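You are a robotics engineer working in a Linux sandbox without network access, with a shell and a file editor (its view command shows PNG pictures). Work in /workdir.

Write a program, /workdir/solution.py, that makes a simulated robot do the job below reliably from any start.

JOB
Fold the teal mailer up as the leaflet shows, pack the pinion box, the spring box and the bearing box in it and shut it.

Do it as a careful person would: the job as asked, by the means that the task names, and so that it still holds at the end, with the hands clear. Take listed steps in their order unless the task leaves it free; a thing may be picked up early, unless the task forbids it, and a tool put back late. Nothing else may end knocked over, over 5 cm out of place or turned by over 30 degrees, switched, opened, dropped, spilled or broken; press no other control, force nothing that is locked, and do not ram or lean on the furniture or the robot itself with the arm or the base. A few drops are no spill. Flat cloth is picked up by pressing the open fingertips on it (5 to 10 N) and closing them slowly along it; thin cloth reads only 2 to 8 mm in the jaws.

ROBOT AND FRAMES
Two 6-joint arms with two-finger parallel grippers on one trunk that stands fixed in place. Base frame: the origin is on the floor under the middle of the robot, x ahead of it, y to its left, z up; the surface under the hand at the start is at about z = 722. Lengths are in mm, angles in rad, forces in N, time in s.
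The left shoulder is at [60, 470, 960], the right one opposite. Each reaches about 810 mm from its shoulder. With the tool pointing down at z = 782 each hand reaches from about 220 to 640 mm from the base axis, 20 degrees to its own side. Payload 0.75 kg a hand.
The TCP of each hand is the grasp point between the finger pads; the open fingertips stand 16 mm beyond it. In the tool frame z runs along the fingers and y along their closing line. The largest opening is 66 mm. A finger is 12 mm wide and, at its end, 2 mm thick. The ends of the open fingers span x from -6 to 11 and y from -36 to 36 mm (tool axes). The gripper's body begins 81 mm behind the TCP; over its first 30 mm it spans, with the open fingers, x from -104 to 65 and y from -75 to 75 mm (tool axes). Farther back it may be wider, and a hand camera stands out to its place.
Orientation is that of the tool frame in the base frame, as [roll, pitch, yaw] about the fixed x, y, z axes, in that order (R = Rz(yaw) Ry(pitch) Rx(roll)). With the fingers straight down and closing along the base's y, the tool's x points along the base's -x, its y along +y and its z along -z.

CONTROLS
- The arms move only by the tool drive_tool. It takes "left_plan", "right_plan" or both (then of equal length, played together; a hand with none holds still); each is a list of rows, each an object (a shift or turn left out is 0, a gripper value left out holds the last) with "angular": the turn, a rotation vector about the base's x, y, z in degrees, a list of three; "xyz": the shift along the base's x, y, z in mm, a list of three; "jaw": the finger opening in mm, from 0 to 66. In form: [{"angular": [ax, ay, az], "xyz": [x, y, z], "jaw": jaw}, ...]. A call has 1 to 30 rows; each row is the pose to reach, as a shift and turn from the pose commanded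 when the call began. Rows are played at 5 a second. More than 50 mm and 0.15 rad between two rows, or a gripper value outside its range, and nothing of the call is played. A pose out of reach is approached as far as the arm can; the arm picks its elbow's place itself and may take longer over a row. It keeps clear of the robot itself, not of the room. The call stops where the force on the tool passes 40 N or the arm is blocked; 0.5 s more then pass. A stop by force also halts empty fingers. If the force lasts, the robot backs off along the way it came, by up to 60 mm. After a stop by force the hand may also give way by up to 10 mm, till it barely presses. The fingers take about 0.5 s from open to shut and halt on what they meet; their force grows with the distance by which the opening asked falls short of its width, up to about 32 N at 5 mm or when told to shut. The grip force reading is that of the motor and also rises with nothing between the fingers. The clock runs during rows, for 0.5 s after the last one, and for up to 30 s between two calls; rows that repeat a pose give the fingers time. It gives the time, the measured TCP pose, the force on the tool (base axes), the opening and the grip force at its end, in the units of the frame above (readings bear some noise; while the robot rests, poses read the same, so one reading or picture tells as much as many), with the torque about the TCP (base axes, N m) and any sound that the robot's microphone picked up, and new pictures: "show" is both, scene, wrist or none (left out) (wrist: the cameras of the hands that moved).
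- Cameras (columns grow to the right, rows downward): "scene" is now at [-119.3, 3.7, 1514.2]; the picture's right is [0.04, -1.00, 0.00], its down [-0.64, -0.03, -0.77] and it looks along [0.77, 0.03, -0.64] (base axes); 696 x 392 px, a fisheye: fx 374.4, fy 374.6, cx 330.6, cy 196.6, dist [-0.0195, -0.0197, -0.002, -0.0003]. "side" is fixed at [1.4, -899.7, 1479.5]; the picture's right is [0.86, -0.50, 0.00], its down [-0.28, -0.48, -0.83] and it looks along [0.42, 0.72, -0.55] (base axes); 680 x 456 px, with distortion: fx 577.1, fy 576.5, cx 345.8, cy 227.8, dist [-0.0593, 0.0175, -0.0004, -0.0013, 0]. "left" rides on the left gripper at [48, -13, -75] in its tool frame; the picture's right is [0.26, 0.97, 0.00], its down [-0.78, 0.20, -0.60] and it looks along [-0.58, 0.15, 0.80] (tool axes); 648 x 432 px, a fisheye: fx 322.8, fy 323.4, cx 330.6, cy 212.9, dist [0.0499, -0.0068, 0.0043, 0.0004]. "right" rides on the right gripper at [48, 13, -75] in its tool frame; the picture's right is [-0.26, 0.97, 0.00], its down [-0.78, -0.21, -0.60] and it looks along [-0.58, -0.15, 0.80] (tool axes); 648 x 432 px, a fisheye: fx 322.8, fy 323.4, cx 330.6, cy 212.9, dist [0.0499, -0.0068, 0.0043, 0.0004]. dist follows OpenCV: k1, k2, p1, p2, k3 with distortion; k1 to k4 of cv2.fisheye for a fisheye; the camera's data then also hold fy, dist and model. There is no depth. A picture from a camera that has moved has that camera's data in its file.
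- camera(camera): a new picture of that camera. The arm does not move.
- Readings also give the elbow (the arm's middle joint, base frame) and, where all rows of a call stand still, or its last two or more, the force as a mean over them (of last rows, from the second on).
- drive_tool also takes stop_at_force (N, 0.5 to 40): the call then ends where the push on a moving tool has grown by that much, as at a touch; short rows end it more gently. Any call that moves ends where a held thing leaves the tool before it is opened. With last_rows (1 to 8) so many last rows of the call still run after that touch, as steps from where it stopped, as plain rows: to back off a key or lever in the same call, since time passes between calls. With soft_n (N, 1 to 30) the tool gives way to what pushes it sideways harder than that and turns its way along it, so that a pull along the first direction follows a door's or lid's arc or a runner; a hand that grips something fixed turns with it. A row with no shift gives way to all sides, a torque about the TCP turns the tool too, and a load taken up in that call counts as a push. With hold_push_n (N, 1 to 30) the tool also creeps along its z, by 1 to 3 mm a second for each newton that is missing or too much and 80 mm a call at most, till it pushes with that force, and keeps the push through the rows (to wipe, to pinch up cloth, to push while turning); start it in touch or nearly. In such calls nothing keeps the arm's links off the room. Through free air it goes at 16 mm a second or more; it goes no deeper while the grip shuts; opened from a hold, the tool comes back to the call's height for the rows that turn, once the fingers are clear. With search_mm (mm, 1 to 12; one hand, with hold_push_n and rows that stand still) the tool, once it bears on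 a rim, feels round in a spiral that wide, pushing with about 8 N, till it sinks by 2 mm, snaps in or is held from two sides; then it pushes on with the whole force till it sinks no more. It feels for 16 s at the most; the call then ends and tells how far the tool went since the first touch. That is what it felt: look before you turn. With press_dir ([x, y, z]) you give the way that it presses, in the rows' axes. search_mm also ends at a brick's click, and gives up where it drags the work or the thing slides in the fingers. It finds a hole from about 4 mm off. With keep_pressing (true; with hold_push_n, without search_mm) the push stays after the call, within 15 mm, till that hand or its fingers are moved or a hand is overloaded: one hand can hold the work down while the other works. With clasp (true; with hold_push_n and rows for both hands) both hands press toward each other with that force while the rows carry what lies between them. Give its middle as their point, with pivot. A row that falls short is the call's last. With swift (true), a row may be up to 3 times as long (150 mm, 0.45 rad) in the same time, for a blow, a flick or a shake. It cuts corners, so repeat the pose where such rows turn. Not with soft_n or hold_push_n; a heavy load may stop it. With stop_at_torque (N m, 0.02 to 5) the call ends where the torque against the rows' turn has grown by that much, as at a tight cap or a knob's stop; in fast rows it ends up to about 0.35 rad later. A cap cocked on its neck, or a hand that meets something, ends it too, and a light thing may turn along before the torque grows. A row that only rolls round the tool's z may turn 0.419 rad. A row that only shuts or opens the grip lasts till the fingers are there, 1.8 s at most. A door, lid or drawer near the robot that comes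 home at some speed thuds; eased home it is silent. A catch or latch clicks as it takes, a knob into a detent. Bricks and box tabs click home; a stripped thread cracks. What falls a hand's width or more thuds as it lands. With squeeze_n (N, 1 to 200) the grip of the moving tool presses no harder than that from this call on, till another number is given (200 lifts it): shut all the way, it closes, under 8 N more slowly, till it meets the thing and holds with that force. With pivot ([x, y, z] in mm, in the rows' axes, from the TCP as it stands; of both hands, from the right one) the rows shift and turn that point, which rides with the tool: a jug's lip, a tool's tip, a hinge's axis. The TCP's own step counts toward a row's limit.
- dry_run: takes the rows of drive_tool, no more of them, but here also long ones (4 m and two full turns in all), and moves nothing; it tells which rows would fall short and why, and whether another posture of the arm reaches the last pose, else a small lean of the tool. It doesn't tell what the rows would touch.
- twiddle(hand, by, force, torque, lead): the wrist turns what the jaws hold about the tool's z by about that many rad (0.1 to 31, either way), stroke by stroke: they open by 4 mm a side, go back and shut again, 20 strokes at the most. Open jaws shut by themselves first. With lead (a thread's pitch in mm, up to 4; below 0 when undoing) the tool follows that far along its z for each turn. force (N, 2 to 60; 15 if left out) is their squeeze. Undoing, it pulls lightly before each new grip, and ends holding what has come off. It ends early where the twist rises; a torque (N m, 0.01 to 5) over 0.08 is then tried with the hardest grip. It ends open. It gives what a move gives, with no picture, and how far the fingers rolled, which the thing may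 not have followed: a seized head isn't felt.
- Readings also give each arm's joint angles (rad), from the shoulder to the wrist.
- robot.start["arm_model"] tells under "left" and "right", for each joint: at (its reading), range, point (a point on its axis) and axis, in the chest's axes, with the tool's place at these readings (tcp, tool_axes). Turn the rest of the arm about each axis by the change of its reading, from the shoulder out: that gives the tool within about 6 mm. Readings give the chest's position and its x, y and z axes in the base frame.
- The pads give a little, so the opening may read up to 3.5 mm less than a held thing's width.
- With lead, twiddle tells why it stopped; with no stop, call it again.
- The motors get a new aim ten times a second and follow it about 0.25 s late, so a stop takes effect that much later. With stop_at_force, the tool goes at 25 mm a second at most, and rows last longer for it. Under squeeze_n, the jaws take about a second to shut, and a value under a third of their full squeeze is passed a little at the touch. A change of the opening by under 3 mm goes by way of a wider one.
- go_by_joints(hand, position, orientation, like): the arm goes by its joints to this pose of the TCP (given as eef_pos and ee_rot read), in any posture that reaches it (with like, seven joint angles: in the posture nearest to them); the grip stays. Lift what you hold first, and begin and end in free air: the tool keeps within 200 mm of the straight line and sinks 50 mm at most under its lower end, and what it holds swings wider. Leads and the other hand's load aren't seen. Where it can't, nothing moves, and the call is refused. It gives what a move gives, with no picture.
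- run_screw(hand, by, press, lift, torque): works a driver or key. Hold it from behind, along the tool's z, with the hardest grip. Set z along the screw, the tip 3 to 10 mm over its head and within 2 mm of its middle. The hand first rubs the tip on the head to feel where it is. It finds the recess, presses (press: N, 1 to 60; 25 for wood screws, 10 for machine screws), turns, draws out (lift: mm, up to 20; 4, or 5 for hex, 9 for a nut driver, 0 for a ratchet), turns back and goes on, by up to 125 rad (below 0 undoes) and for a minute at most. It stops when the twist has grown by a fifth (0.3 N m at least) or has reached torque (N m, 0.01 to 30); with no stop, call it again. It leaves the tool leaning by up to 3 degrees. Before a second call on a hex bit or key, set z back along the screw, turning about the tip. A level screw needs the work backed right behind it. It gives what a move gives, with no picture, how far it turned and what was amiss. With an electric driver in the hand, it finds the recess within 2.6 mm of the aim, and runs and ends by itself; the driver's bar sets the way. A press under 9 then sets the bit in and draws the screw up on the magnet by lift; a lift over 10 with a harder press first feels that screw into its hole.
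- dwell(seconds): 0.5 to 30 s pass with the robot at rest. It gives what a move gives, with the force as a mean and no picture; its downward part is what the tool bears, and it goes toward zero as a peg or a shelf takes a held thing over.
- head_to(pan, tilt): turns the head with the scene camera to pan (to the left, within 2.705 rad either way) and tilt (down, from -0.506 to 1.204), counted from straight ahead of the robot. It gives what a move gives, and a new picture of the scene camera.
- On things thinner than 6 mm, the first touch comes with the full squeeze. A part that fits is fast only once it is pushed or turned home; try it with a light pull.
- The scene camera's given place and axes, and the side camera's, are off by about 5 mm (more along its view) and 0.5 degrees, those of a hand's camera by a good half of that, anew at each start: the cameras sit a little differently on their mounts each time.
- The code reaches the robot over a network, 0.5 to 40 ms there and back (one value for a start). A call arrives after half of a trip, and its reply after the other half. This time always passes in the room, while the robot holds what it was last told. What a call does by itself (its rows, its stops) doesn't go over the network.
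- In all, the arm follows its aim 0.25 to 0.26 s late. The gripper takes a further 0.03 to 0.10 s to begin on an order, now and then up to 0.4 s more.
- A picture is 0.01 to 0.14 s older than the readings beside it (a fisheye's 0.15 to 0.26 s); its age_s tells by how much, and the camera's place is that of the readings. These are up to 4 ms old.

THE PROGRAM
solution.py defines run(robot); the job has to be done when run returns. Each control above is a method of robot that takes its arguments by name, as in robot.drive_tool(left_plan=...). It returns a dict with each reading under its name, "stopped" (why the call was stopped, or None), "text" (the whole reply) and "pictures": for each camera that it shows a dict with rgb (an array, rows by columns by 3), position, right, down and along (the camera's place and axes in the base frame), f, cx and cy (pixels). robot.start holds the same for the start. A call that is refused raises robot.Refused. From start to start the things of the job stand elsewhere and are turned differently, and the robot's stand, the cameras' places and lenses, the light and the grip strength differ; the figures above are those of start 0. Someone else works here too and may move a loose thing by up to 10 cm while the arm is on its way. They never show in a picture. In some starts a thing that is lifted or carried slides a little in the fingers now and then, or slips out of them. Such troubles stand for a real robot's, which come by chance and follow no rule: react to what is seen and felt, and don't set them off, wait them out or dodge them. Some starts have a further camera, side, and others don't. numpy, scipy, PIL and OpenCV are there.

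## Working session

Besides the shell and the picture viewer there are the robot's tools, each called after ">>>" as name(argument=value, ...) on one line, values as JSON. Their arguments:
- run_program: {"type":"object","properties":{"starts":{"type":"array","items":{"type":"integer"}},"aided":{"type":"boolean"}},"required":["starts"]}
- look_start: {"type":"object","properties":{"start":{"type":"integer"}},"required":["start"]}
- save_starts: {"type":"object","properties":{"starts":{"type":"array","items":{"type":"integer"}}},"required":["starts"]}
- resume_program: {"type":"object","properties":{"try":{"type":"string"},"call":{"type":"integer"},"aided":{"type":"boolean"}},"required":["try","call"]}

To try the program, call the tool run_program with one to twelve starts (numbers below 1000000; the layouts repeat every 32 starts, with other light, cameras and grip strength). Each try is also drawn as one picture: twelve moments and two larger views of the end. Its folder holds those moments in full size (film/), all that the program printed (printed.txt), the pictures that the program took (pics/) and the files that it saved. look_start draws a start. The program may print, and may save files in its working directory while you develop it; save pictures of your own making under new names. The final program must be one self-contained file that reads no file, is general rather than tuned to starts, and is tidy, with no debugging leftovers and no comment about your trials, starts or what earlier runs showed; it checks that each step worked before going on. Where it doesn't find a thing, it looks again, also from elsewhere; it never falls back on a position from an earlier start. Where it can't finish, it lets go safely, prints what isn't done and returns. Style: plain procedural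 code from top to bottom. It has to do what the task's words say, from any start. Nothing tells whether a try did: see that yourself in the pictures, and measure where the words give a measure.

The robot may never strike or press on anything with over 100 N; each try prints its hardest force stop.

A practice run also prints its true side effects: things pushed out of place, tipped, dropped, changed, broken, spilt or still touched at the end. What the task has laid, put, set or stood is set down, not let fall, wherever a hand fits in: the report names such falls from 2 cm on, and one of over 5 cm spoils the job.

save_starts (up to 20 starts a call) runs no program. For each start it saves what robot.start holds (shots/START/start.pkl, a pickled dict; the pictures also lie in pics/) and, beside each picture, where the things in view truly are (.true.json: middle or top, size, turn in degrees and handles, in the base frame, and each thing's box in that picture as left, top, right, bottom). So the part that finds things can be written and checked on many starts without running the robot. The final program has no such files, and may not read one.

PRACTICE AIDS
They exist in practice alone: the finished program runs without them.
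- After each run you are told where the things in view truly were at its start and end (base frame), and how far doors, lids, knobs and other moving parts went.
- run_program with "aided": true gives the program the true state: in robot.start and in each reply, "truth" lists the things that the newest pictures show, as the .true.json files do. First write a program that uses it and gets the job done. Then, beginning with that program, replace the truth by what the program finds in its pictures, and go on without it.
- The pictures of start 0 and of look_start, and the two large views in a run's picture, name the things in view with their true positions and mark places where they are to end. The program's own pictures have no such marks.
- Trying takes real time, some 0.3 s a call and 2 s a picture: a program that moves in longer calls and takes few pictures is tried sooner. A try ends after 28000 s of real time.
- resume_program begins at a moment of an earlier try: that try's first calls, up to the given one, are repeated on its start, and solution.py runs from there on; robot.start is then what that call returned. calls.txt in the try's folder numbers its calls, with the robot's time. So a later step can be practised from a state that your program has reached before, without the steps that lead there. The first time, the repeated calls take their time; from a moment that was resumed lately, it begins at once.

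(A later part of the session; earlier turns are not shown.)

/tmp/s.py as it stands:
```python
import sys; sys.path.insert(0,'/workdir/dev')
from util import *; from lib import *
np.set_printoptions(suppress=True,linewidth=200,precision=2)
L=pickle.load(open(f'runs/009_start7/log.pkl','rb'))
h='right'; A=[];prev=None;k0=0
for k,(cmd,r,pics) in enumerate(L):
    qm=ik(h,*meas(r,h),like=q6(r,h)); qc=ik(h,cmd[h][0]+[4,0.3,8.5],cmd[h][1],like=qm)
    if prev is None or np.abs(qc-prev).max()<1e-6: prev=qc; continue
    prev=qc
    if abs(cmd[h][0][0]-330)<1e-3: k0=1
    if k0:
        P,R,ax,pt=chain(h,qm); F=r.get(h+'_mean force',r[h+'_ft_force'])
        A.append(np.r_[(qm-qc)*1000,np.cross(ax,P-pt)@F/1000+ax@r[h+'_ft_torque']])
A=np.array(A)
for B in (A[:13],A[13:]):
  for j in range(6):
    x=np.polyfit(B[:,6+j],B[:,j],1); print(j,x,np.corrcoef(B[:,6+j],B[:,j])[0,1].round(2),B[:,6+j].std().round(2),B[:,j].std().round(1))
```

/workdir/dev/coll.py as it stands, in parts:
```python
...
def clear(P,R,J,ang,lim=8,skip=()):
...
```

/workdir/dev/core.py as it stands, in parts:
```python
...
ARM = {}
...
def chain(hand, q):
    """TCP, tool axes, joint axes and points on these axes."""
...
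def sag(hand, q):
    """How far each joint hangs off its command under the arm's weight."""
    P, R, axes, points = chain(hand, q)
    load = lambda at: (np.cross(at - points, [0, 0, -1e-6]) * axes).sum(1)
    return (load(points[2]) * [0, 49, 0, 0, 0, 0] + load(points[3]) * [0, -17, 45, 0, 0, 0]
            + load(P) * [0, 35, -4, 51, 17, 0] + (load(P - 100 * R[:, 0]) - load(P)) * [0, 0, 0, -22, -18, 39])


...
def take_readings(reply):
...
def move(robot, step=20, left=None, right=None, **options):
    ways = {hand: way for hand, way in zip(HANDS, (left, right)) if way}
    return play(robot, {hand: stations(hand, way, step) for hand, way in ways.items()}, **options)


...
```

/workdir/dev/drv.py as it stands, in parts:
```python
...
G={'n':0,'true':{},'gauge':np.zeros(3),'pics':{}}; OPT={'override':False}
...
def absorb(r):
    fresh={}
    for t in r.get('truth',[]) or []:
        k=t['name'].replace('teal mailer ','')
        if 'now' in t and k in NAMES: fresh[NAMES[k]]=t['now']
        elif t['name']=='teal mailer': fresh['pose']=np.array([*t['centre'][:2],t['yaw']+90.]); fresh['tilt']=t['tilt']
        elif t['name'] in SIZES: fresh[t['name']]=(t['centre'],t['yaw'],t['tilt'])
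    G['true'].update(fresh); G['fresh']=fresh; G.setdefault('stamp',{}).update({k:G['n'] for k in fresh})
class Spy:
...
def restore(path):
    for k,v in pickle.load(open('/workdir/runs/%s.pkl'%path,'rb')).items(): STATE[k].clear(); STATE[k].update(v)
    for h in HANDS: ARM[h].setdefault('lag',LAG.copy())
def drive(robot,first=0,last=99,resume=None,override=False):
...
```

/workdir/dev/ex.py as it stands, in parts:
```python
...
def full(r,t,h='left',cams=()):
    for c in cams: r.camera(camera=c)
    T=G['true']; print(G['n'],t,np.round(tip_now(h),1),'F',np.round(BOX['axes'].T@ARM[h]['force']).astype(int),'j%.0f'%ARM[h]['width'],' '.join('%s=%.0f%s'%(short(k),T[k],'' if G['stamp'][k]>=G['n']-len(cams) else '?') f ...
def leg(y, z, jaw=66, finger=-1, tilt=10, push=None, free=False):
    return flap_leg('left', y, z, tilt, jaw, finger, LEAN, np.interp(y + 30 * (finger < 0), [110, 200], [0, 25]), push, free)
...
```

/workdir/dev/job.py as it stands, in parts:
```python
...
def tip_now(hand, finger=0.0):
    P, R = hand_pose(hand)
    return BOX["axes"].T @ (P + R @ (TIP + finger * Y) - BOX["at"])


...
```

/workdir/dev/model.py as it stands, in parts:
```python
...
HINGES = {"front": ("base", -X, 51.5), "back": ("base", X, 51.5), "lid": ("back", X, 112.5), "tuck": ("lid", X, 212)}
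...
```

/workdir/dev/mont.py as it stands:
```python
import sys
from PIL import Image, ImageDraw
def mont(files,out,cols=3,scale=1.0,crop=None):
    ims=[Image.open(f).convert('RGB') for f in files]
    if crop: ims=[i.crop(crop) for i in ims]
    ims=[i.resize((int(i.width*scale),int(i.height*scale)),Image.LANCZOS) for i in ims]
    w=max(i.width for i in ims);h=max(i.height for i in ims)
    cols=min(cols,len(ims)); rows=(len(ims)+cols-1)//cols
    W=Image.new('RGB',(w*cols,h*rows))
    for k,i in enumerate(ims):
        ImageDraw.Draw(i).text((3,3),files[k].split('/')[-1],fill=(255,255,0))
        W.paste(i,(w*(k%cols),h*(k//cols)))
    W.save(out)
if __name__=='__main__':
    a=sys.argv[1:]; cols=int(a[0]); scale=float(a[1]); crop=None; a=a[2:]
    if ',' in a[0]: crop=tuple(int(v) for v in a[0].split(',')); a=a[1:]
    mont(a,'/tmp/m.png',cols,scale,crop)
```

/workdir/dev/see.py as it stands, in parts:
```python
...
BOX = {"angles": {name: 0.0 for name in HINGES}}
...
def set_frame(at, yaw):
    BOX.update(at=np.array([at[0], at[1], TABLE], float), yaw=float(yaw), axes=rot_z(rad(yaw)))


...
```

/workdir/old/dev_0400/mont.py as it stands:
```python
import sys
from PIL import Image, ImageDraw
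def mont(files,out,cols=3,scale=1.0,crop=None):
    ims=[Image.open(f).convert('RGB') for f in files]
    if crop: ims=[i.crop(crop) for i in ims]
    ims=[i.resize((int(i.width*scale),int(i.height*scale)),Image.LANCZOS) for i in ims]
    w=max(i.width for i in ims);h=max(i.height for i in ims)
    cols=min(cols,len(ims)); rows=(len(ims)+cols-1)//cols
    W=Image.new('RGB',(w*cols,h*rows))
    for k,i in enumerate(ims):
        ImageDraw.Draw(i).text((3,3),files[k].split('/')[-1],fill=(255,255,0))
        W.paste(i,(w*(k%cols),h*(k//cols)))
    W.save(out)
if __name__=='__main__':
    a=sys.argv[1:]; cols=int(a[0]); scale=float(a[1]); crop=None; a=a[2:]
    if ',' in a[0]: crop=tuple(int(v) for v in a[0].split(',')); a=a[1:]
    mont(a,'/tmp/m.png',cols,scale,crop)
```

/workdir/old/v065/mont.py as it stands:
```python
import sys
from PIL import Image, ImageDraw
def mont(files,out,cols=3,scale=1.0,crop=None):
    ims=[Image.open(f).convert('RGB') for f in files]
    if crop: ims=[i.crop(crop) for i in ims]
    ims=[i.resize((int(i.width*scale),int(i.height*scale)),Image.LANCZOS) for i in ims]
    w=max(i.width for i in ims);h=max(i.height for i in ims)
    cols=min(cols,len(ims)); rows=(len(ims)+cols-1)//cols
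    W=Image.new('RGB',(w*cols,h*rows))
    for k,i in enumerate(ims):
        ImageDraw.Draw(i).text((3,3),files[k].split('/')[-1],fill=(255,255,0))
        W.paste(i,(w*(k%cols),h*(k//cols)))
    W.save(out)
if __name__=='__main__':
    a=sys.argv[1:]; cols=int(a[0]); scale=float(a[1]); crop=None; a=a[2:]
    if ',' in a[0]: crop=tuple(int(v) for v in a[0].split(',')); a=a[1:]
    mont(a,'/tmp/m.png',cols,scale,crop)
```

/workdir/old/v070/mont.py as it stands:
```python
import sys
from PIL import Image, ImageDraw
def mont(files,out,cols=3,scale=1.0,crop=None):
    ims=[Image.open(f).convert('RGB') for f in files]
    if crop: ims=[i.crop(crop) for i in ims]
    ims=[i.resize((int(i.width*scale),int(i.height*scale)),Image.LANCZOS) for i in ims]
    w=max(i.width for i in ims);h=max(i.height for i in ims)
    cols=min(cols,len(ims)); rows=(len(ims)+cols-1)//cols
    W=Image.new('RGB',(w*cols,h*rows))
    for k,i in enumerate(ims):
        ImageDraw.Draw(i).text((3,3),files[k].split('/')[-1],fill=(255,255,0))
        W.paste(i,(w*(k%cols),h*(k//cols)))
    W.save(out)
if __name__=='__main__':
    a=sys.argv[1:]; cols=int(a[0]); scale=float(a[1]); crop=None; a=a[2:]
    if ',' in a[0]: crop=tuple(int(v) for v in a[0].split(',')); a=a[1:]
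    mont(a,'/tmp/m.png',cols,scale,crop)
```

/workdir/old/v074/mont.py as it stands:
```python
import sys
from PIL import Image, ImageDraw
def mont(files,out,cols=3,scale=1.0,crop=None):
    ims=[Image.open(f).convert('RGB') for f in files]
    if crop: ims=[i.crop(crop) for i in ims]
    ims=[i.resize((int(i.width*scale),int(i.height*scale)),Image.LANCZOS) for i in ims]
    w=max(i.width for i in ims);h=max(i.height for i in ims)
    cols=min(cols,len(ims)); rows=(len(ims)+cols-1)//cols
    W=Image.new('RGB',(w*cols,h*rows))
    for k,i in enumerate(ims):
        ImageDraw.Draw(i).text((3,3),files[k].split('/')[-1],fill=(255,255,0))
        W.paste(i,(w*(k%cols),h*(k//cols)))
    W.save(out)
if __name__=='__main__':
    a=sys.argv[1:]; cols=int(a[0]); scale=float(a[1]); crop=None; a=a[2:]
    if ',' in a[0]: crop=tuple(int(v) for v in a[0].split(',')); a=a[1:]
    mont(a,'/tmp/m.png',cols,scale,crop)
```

```bash
cd /workdir/runs/087_start111/pics; python3 /workdir/dev/mont.py 2 1.0 310_left.png 319_left.png 342_left.png 341_scene.png; ls ../film
```

```text
00_0s.png
01_45s.png
02_82s.png
03_136s.png
04_179s.png
05_251s.png
06_289s.png
07_326s.png
08_408s.png
09_509s.png
10_528s.png
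11_533s.png
```

View /tmp/m.png

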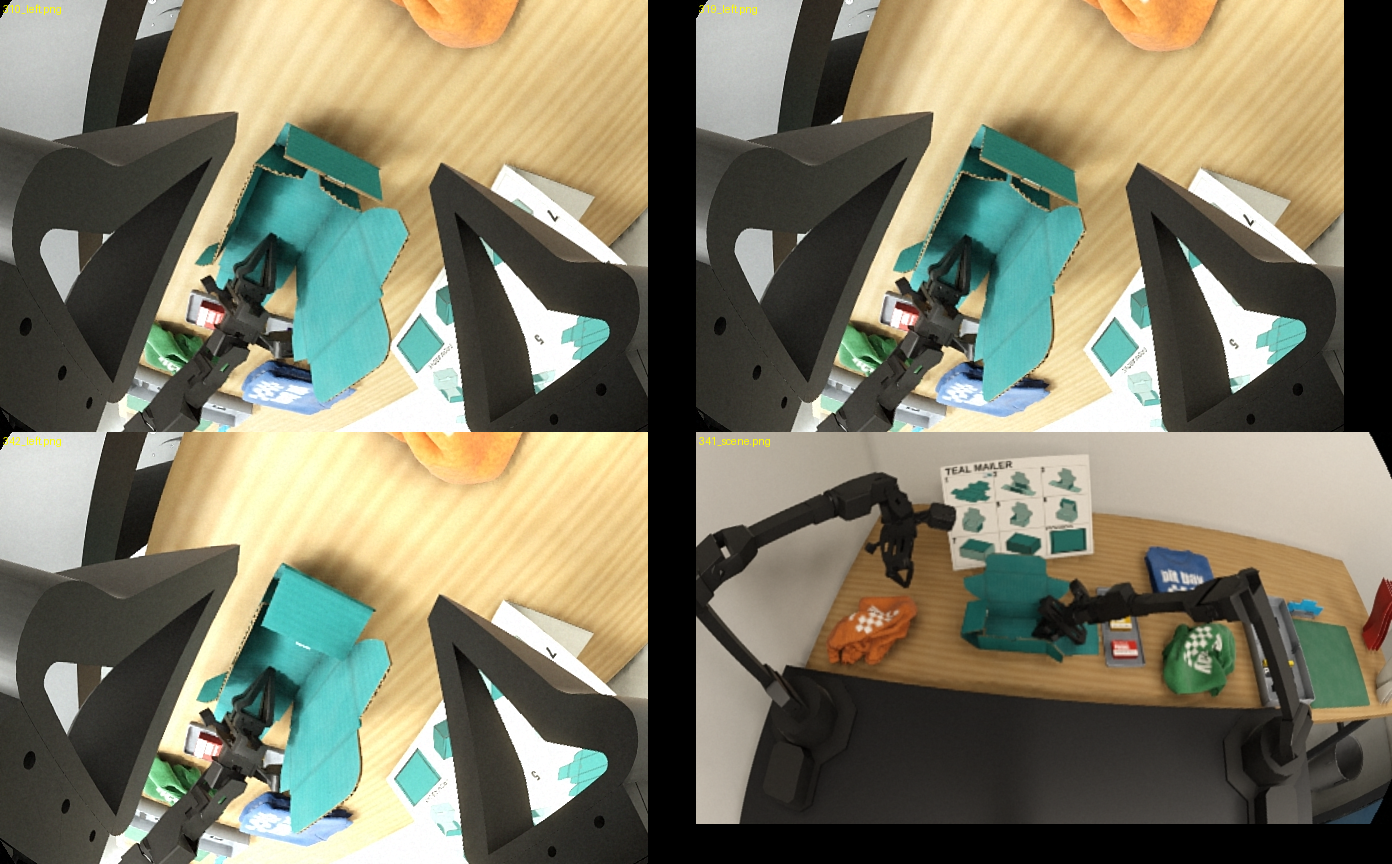

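```bash
cd /workdir; cat dev/ex.py; cat > solution.py <<'E'
import sys; sys.path.insert(0,'/workdir/dev')
import drv
def run(robot): drv.drive(robot, 0, 0)
E
sed -n '395,480p' runs/087_start117/calls.txt | awk '{printf "%s:%s%s ",$1,$2,substr($4,1,2)}'; ls runs/087_start117
```

```text
import sys; sys.path.insert(0,'/workdir/dev')
import drv, job, core
from drv import *
KEYS=['front','back','left front ear','left back ear','left outer','left top','left inner']
def full(r,t,h='left',cams=()):
    for c in cams: r.camera(camera=c)
    T=G['true']; print(G['n'],t,np.round(tip_now(h),1),'F',np.round(BOX['axes'].T@ARM[h]['force']).astype(int),'j%.0f'%ARM[h]['width'],' '.join('%s=%.0f%s'%(short(k),T[k],'' if G['stamp'][k]>=G['n']-len(cams) else '?') for k in KEYS if k in T),flush=True)
def leg(y, z, jaw=66, finger=-1, tilt=10, push=None, free=False):
    return flap_leg('left', y, z, tilt, jaw, finger, LEAN, np.interp(y + 30 * (finger < 0), [110, 200], [0, 25]), push, free)
def lagged(r,way,step,n):
    rows=stations('left',way,step); jaws=[ARM['left']['jaw']]*n+[x[1] for x in rows]; rows=rows+[rows[-1]]*n
    if n<0: jaws=jaws[-n:]+[jaws[-1]]*-n
    play(r,{'left':[(q,j,p) for (q,_,p),j in zip(rows,jaws)]})
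def approach(r):
    move(r, step=40, left=[leg(175, 160, 50, tilt=8, free=True), leg(165, 86, 50, tilt=8)])
    trim(r, ["left"], 2)
    move(r, step=15, left=[leg(135, 84, 50, tilt=8), leg(105, 86, tilt=8), leg(80, 88), leg(62, 85)])
def pinch(r):
    move(r, step=3, squeeze_n=200, left=[leg(85.5, 18, jaw, 1, 0) for jaw in (25, 19, 13)])
    move(r, step=3, left=[leg(80, 19, 0, 0, 0)] * 3)
    full(r,'pinched')
    move(r, step=2, left=[leg(80, 19, 0, 0, 0)] * 3 + [leg(80, 5, 0, 0, 0)], squeeze_n=10)
    full(r,'dragged')
395:695.6dw 396:695.7ca 397:696.8dr 398:697.5dr 399:698.5dr 400:699.2dr 401:701.8dr 402:702.9dr 403:706.4dr 404:707.1dr 405:707.8dr 406:708.6dr 407:709.3dr 408:710.0dr 409:711.3dr 410:713.4dr 411:715.3dr 412:716.3dw 413:716.3ca 414:717.8dr 415:723.8dr 416:724.8dw 417:724.8ca 418:724.9ca 419:726.0dw 420:726.1ca 421:732.2dr 422:733.2dw 423:733.2ca 424:734.5dr 425:735.3dr 426:736.0dr 427:736.7dr 428:737.5dr 429:738.2dr 430:741.1dr 431:742.2dr 432:745.6dr 433:746.3dr 434:747.0dr 435:747.7dr 436:748.5dr 437:749.8dr 438:751.1dr 439:752.6dr 440:753.6dw 441:753.6ca 442:755.1dr 443:761.0dr 444:762.1dw 445:762.1ca 446:762.2ca 447:763.4dw 448:763.4ca 449:769.5dr 450:770.6dw 451:770.6ca 452:771.7dr 453:772.4dr 454:773.2dr 455:773.9dr 456:776.0dr 457:777.1dr 458:780.5dr 459:781.3dr 460:782.6dr 461:784.7dr 462:786.2dr 463:787.2dw 464:787.2ca 465:788.8dr 466:794.7dr 467:795.7dw 468:795.7ca 469:795.8ca 470:798.8dr 471:799.8dw 472:799.8ca 473:799.9ca 474:801.2dr 475:802.0dr 476:802.7dr 477:804.6dr 478:810.2dr 479:814.0dr 480:817.9dr calls.txt
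film
film.png
pics
printed.txt
solution.py
```

>>> run_program(starts=[111], aided=true)

```text
start 111: the program ran to its end; ended at 83 s after 50 calls; force stops 0; side effects: none; picture: runs/088_start111/film.png
truly, at the start (base frame, mm): teal mailer middle [332.0, 115.0, 723.0], turned -97.0 degrees; pinion box middle [371.0, -190.0, 734.0], turned -85.0 degrees; teal mailer inside top [336.0, 115.0, 725.0], turned -97.0 degrees; spring box middle [451.0, -183.0, 734.0], turned -85.0 degrees; bearing box middle [529.0, -176.0, 734.0], turned -85.0 degrees; order tray middle [451.0, -183.0, 728.0], turned -85.0 degrees; teal mailer back wall middle [414.0, 106.0, 723.0], turned to -0.0 degrees (shut 90.0, open 0.0); teal mailer front wall middle [251.0, 125.0, 723.0], turned to 0.0 degrees (shut 90.0, open 0.0); green club t-shirt middle [367.0, -394.0, 748.0], its own corners (two of the hem, then the upper outer ends) [[473.0, -445.0, 724.0], [379.0, -350.0, 724.0], [376.0, -381.0, 728.0], [411.0, -483.0, 723.0]], the middle of its top edge [301.0, -378.0, 726.0], 22% lying open; teal mailer right outer wall middle [319.0, 2.0, 723.0], turned to -0.0 degrees (shut 90.0, open 0.0); teal mailer left outer wall middle [346.0, 228.0, 723.0], turned to -0.0 degrees (shut 90.0, open 0.0); teal mailer right back ear middle [400.0, 4.0, 723.0], turned to 0.0 degrees (shut 90.0, open 0.0); teal mailer right front ear middle [240.0, 23.0, 723.0], turned to -0.0 degrees (shut 90.0, open 0.0); teal mailer left back ear middle [424.0, 207.0, 723.0], turned to 0.0 degrees (shut 90.0, open 0.0); teal mailer left front ear middle [264.0, 226.0, 723.0], turned to -0.0 degrees (shut 90.0, open 0.0); teal mailer right wall top middle [315.0, -32.0, 723.0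], turned to -0.0 degrees (shut 90.0, open 0.0)
truly, at the end (base frame, mm): teal mailer middle [332.0, 115.0, 723.0], turned -97.0 degrees; pinion box middle [371.0, -190.0, 734.0], turned -85.0 degrees; teal mailer inside top [336.0, 115.0, 725.0], turned -97.0 degrees; spring box middle [451.0, -183.0, 734.0], turned -85.0 degrees; bearing box middle [529.0, -176.0, 734.0], turned -85.0 degrees; teal mailer left inner wall middle [354.0, 295.0, 723.0], turned to -0.0 degrees (shut 90.0, open 0.0); teal mailer left wall top middle [350.0, 262.0, 723.0], turned to -0.0 degrees (shut 90.0, open 0.0); teal mailer left outer wall middle [346.0, 228.0, 723.0], turned to -0.0 degrees (shut 90.0, open 0.0); green club t-shirt middle [367.0, -394.0, 748.0], its own corners (two of the hem, then the upper outer ends) [[473.0, -445.0, 724.0], [379.0, -350.0, 724.0], [376.0, -381.0, 728.0], [411.0, -483.0, 723.0]], the middle of its top edge [301.0, -378.0, 726.0], 22% lying open; teal mailer left front ear middle [264.0, 226.0, 723.0], turned to -0.0 degrees (shut 90.0, open 0.0); teal mailer left back ear middle [424.0, 207.0, 723.0], turned to 0.0 degrees (shut 90.0, open 0.0); order tray middle [451.0, -183.0, 728.0], turned -85.0 degrees; orange club t-shirt middle [363.0, 463.0, 748.0], its own corners (two of the hem, then the upper outer ends) [[257.0, 515.0, 724.0], [351.0, 420.0, 724.0], [354.0, 451.0, 728.0], [319.0, 552.0, 723.0]], the middle of its top edge [429.0, 448.0, 726.0], 22% lying open; teal mailer left lid wing middle [505.0, 190.0, 723.0], turned to 0.0 degrees (shut 90.0, open 0.0); teal mailer right inner wall middle [311.0, -64.0, 723.0], turned to -0.0 degrees (shut 90.0, open 0.0); teal mailer front wall middle [251.0, 125.0, 723.0], turned to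 0.0 degrees (shut 90.0, open 0.0)
truly, parts that move: teal mailer back wall turns from 90 (shut) to 0 (open) degrees: -0 at the start, -0 to -0 on the way, -0 at the end; teal mailer front wall turns from 90 (shut) to 0 (open) degrees: 0 at the start, 0 to 0 on the way, 0 at the end; teal mailer right outer wall turns from 90 (shut) to 0 (open) degrees: -0 at the start, -0 to -0 on the way, -0 at the end; teal mailer left outer wall turns from 90 (shut) to 0 (open) degrees: -0 at the start, -0 to -0 on the way, -0 at the end; teal mailer right back ear turns from 90 (shut) to 0 (open) degrees: 0 at the start, 0 to 0 on the way, 0 at the end; teal mailer right front ear turns from 90 (shut) to 0 (open) degrees: -0 at the start, -0 to -0 on the way, -0 at the end; teal mailer left back ear turns from 90 (shut) to 0 (open) degrees: 0 at the start, 0 to 0 on the way, 0 at the end; teal mailer left front ear turns from 90 (shut) to 0 (open) degrees: -0 at the start, -0 to -0 on the way, -0 at the end
MARK m0 call 50 t=83
real 92 s, cpu 5 s
```

```bash
cd /workdir; cat >> dev/ex.py <<'E'
def adopt(robot,run,hold=None,angles={}):
    """state in the middle of an unaided try: calibration from another run, pose and angles from the truth"""
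    restore(run); r=Spy(robot); G['true'].clear(); G['stamp']={}; G['n']=0; absorb(robot.start); take_readings(robot.start)
    for h,a in ARM.items():
        a.update(goal=a['read'].copy(),sense=np.zeros(6),bias=np.zeros(6),push=np.zeros(3),jaw=a['width'],command=chain(h,a['read']-sag(h,a['read']))[:2])
    for c in ('left','scene','right'): r.camera(camera=c)
    p=G['true']['pose']+G['gauge']; set_frame(p[:2],p[2]); BOX['angles'].update({k:v for k,v in G['true'].items() if k in HINGES}); BOX['angles'].update(angles)
    return r
E
cat > solution.py <<'E'
import sys; sys.path.insert(0,'/workdir/dev')
from ex import *
def run(robot):
    r=adopt(robot,'088_start111/m0'); print(BOX['at'],BOX['yaw'])
    full(r,'down',cams=('left',)); print(tip_now('right'),ARM['right']['force'])
    move(r, step=3, squeeze_n=200, left=[leg(85.5, 18, jaw, 1, 0) for jaw in (25, 19, 13)]); full(r,'13',cams=('left',))
    move(r, step=3, left=[leg(80, 19, 0, 0, 0)] * 3); full(r,'pinched',cams=('left','right'))
    move(r, step=2, left=[leg(80, 19, 0, 0, 0)] * 3 + [leg(80, 5, 0, 0, 0)], squeeze_n=10); full(r,'dragged',cams=('left',))
E
```

```text
(no output)
```

>>> resume_program(try="087_start111", call=296, aided=true)

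```text
start 111: the program ran to its end; ended at 488 s after 12 calls; force stops 0; side effects: mailer left side is still touched; mailer left inner is still touched; picture: runs/089_start111/film.png
truly, at the start (base frame, mm): teal mailer middle [332.0, 115.0, 723.0], turned -97.0 degrees; pinion box middle [371.0, -190.0, 734.0], turned -85.0 degrees; teal mailer inside top [336.0, 115.0, 725.0], turned -97.0 degrees; spring box middle [451.0, -183.0, 734.0], turned -85.0 degrees; bearing box middle [529.0, -176.0, 734.0], turned -85.0 degrees; order tray middle [451.0, -183.0, 728.0], turned -85.0 degrees; teal mailer back wall middle [414.0, 106.0, 723.0], turned to -0.0 degrees (shut 90.0, open 0.0); teal mailer front wall middle [251.0, 125.0, 723.0], turned to 0.0 degrees (shut 90.0, open 0.0); green club t-shirt middle [367.0, -394.0, 748.0], its own corners (two of the hem, then the upper outer ends) [[473.0, -445.0, 724.0], [379.0, -350.0, 724.0], [376.0, -381.0, 728.0], [411.0, -483.0, 723.0]], the middle of its top edge [301.0, -378.0, 726.0], 22% lying open; teal mailer right outer wall middle [319.0, 2.0, 723.0], turned to -0.0 degrees (shut 90.0, open 0.0); teal mailer left outer wall middle [346.0, 228.0, 723.0], turned to -0.0 degrees (shut 90.0, open 0.0); teal mailer right back ear middle [400.0, 4.0, 723.0], turned to 0.0 degrees (shut 90.0, open 0.0); teal mailer right front ear middle [240.0, 23.0, 723.0], turned to -0.0 degrees (shut 90.0, open 0.0); teal mailer left back ear middle [424.0, 207.0, 723.0], turned to 0.0 degrees (shut 90.0, open 0.0); teal mailer left front ear middle [264.0, 226.0, 723.0], turned to -0.0 degrees (shut 90.0, open 0.0); teal mailer right wall top middle [315.0, -32.0, 723.0], turned to -0.0 degrees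 (shut 90.0, open 0.0)
truly, at the end (base frame, mm): teal mailer middle [396.0, 82.0, 723.0], turned -88.0 degrees; pinion box middle [371.0, -190.0, 734.0], turned -85.0 degrees; teal mailer inside top [400.0, 82.0, 725.0], turned -88.0 degrees; spring box middle [451.0, -183.0, 734.0], turned -85.0 degrees; bearing box middle [529.0, -176.0, 734.0], turned -85.0 degrees; teal mailer left outer wall middle [394.0, 165.0, 754.0], turned to 90.0 degrees (shut 90.0, open 0.0); teal mailer left front ear middle [365.0, 161.0, 753.0], turned to 89.5 degrees (shut 90.0, open 0.0); teal mailer left inner wall middle [394.0, 159.0, 757.0], turned to 109.5 degrees (shut 90.0, open 0.0); teal mailer left wall top middle [394.0, 162.0, 786.0], turned to 70.6 degrees (shut 90.0, open 0.0); teal mailer left back ear middle [422.0, 163.0, 752.0], turned to 89.5 degrees (shut 90.0, open 0.0); teal mailer right outer wall middle [400.0, -32.0, 724.0], turned to 0.4 degrees (shut 90.0, open 0.0); teal mailer back wall middle [447.0, 84.0, 754.0], turned to 91.0 degrees (shut 90.0, open 0.0); teal mailer front wall middle [344.0, 80.0, 754.0], turned to 89.2 degrees (shut 90.0, open 0.0); teal mailer right back ear middle [462.0, -15.0, 753.0], turned to -31.4 degrees (shut 90.0, open 0.0); teal mailer right front ear middle [335.0, -19.0, 752.0], turned to -32.9 degrees (shut 90.0, open 0.0); teal mailer right wall top middle [401.0, -66.0, 724.0], turned to -0.0 degrees (shut 90.0, open 0.0)
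truly, parts that move: teal mailer back wall turns from 90 (shut) to 0 (open) degrees: -0 at the start, -0.1 to 157.1 on the way, 91 at the end; teal mailer front wall turns from 90 (shut) to 0 (open) degrees: 0 at the start, 0 to 159 on the way, 89.2 at the end; teal mailer right outer wall turns from 90 (shut) to 0 (open) degrees: -0 at the start, -0 to 1.1 on the way, 0.4 at the end; teal mailer left outer wall turns from 90 (shut) to 0 (open) degrees: -0 at the start, -0.2 to 90.4 on the way, 90 at the end; teal mailer right back ear turns from 90 (shut) to 0 (open) degrees: 0 at the start, -64.7 to 0.7 on the way, -31.4 at the end; teal mailer right front ear turns from 90 (shut) to 0 (open) degrees: -0 at the start, -70.2 to 1.4 on the way, -32.9 at the end; teal mailer left back ear turns from 90 (shut) to 0 (open) degrees: 0 at the start, -60.9 to 149.8 on the way, 89.5 at the end; teal mailer left front ear turns from 90 (shut) to 0 (open) degrees: -0 at the start, -70.2 to 145 on the way, 89.5 at the end
[396.5  84.5 722. ] 0.9255255988356907
4 down [-7.5 71.2 22.2] F [-3  6  8] j29 front=89 back=91 LFE=89 LBE=89 LO=88 LT=70 LI=81
[ -0.4 -42.9   4.8] [-2.6 -1.7 21.7]
   NOTE 5 stopped in row 5 (left hand): the held thing left the tool; the commanded pose is now the measured one
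7 13 [-12.4  80.3  14.8] F [ 7 -7 -6] j11 front=89 back=91 LFE=90 LBE=90 LO=90 LT=69 LI=109
10 pinched [-13.4  80.9  16.3] F [ 7 -8 -1] j8 front=89 back=91 LFE=90 LBE=90 LO=90 LT=68 LI=112
12 dragged [-11.7  79.2  10.2] F [-7  7 14] j9 front=89 back=91 LFE=90 LBE=90 LO=90 LT=71 LI=110
```

```bash
cd /workdir; ls runs | tail -4; ls runs/089_start111/pics; cd runs/089_start111/pics; python3 /workdir/dev/mont.py 2 1.0 $(ls *left.png | head -2) $(ls *right.png | head -2)
```

```text
087_start115
087_start117
088_start111
089_start111
341_left.json
341_left.png
342_scene.json
342_scene.png
343_right.json
343_right.png
344_left.json
344_left.png
347_left.json
347_left.png
349_left.json
349_left.png
350_right.json
350_right.png
352_left.json
352_left.png
```

View /tmp/m.png

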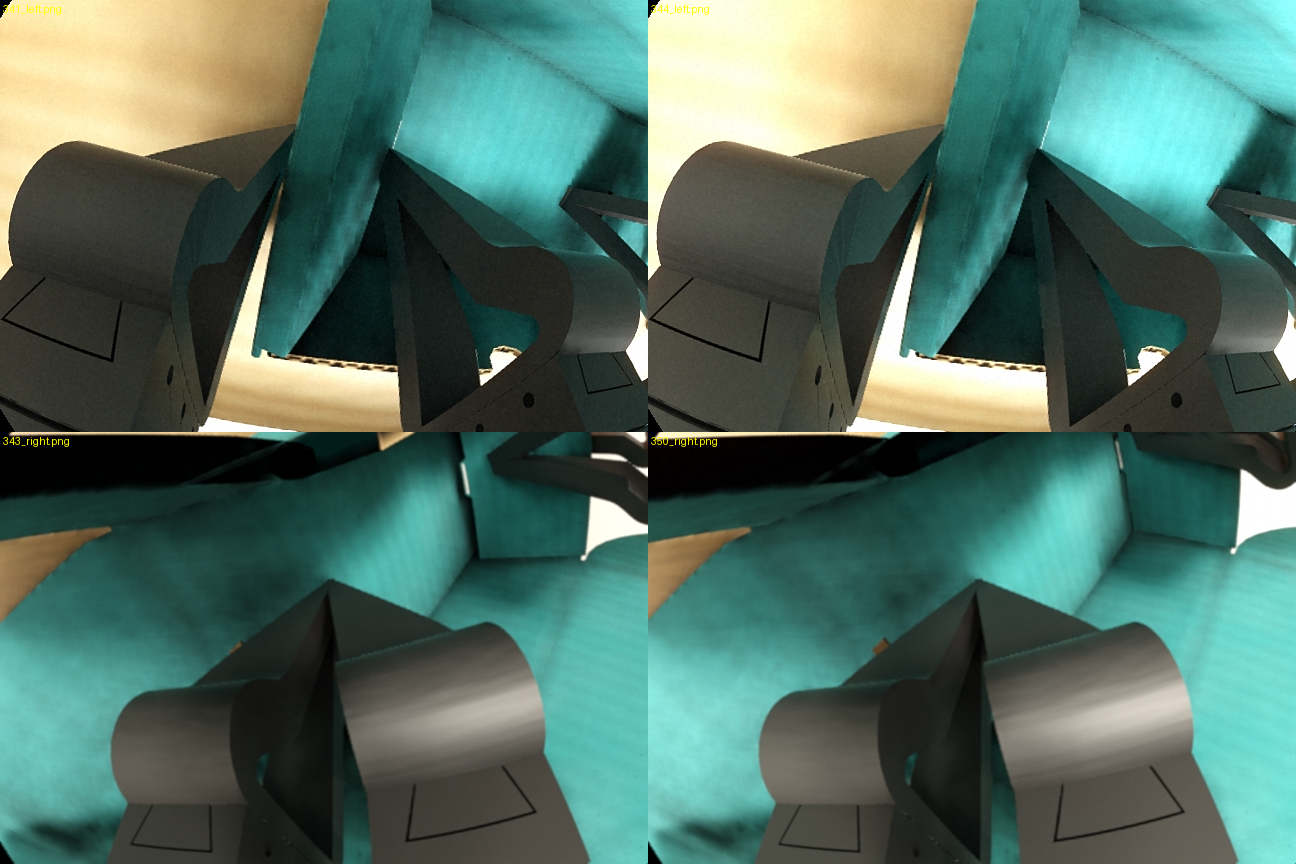

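```bash
cd /workdir && cp old/built_087.py solution.py && wc -l solution.py dev/*.py && python3 dev/build.py && diff solution.py old/built_087.py && echo same
```

```text
  1468 solution.py
    27 dev/build.py
     0 dev/calposes.py
    49 dev/coll.py
   231 dev/core.py
   224 dev/core_old.py
     3 dev/devsol.py
    95 dev/drv.py
   109 dev/dv.py
     4 dev/ed.py
    31 dev/ex.py
    38 dev/exp_lid.py
   121 dev/find.py
    49 dev/flat.py
    21 dev/fr.py
   643 dev/job.py
    36 dev/kin.py
   102 dev/lib.py
    18 dev/lid_ok.py
   215 dev/main.py
    21 dev/model.py
    17 dev/mont.py
    39 dev/off.py
    19 dev/offl.py
   280 dev/see.py
    79 dev/sim.py
    30 dev/util.py
    29 dev/vt.py
    16 dev/vtest.py
  4014 total
1468 lines
same
```

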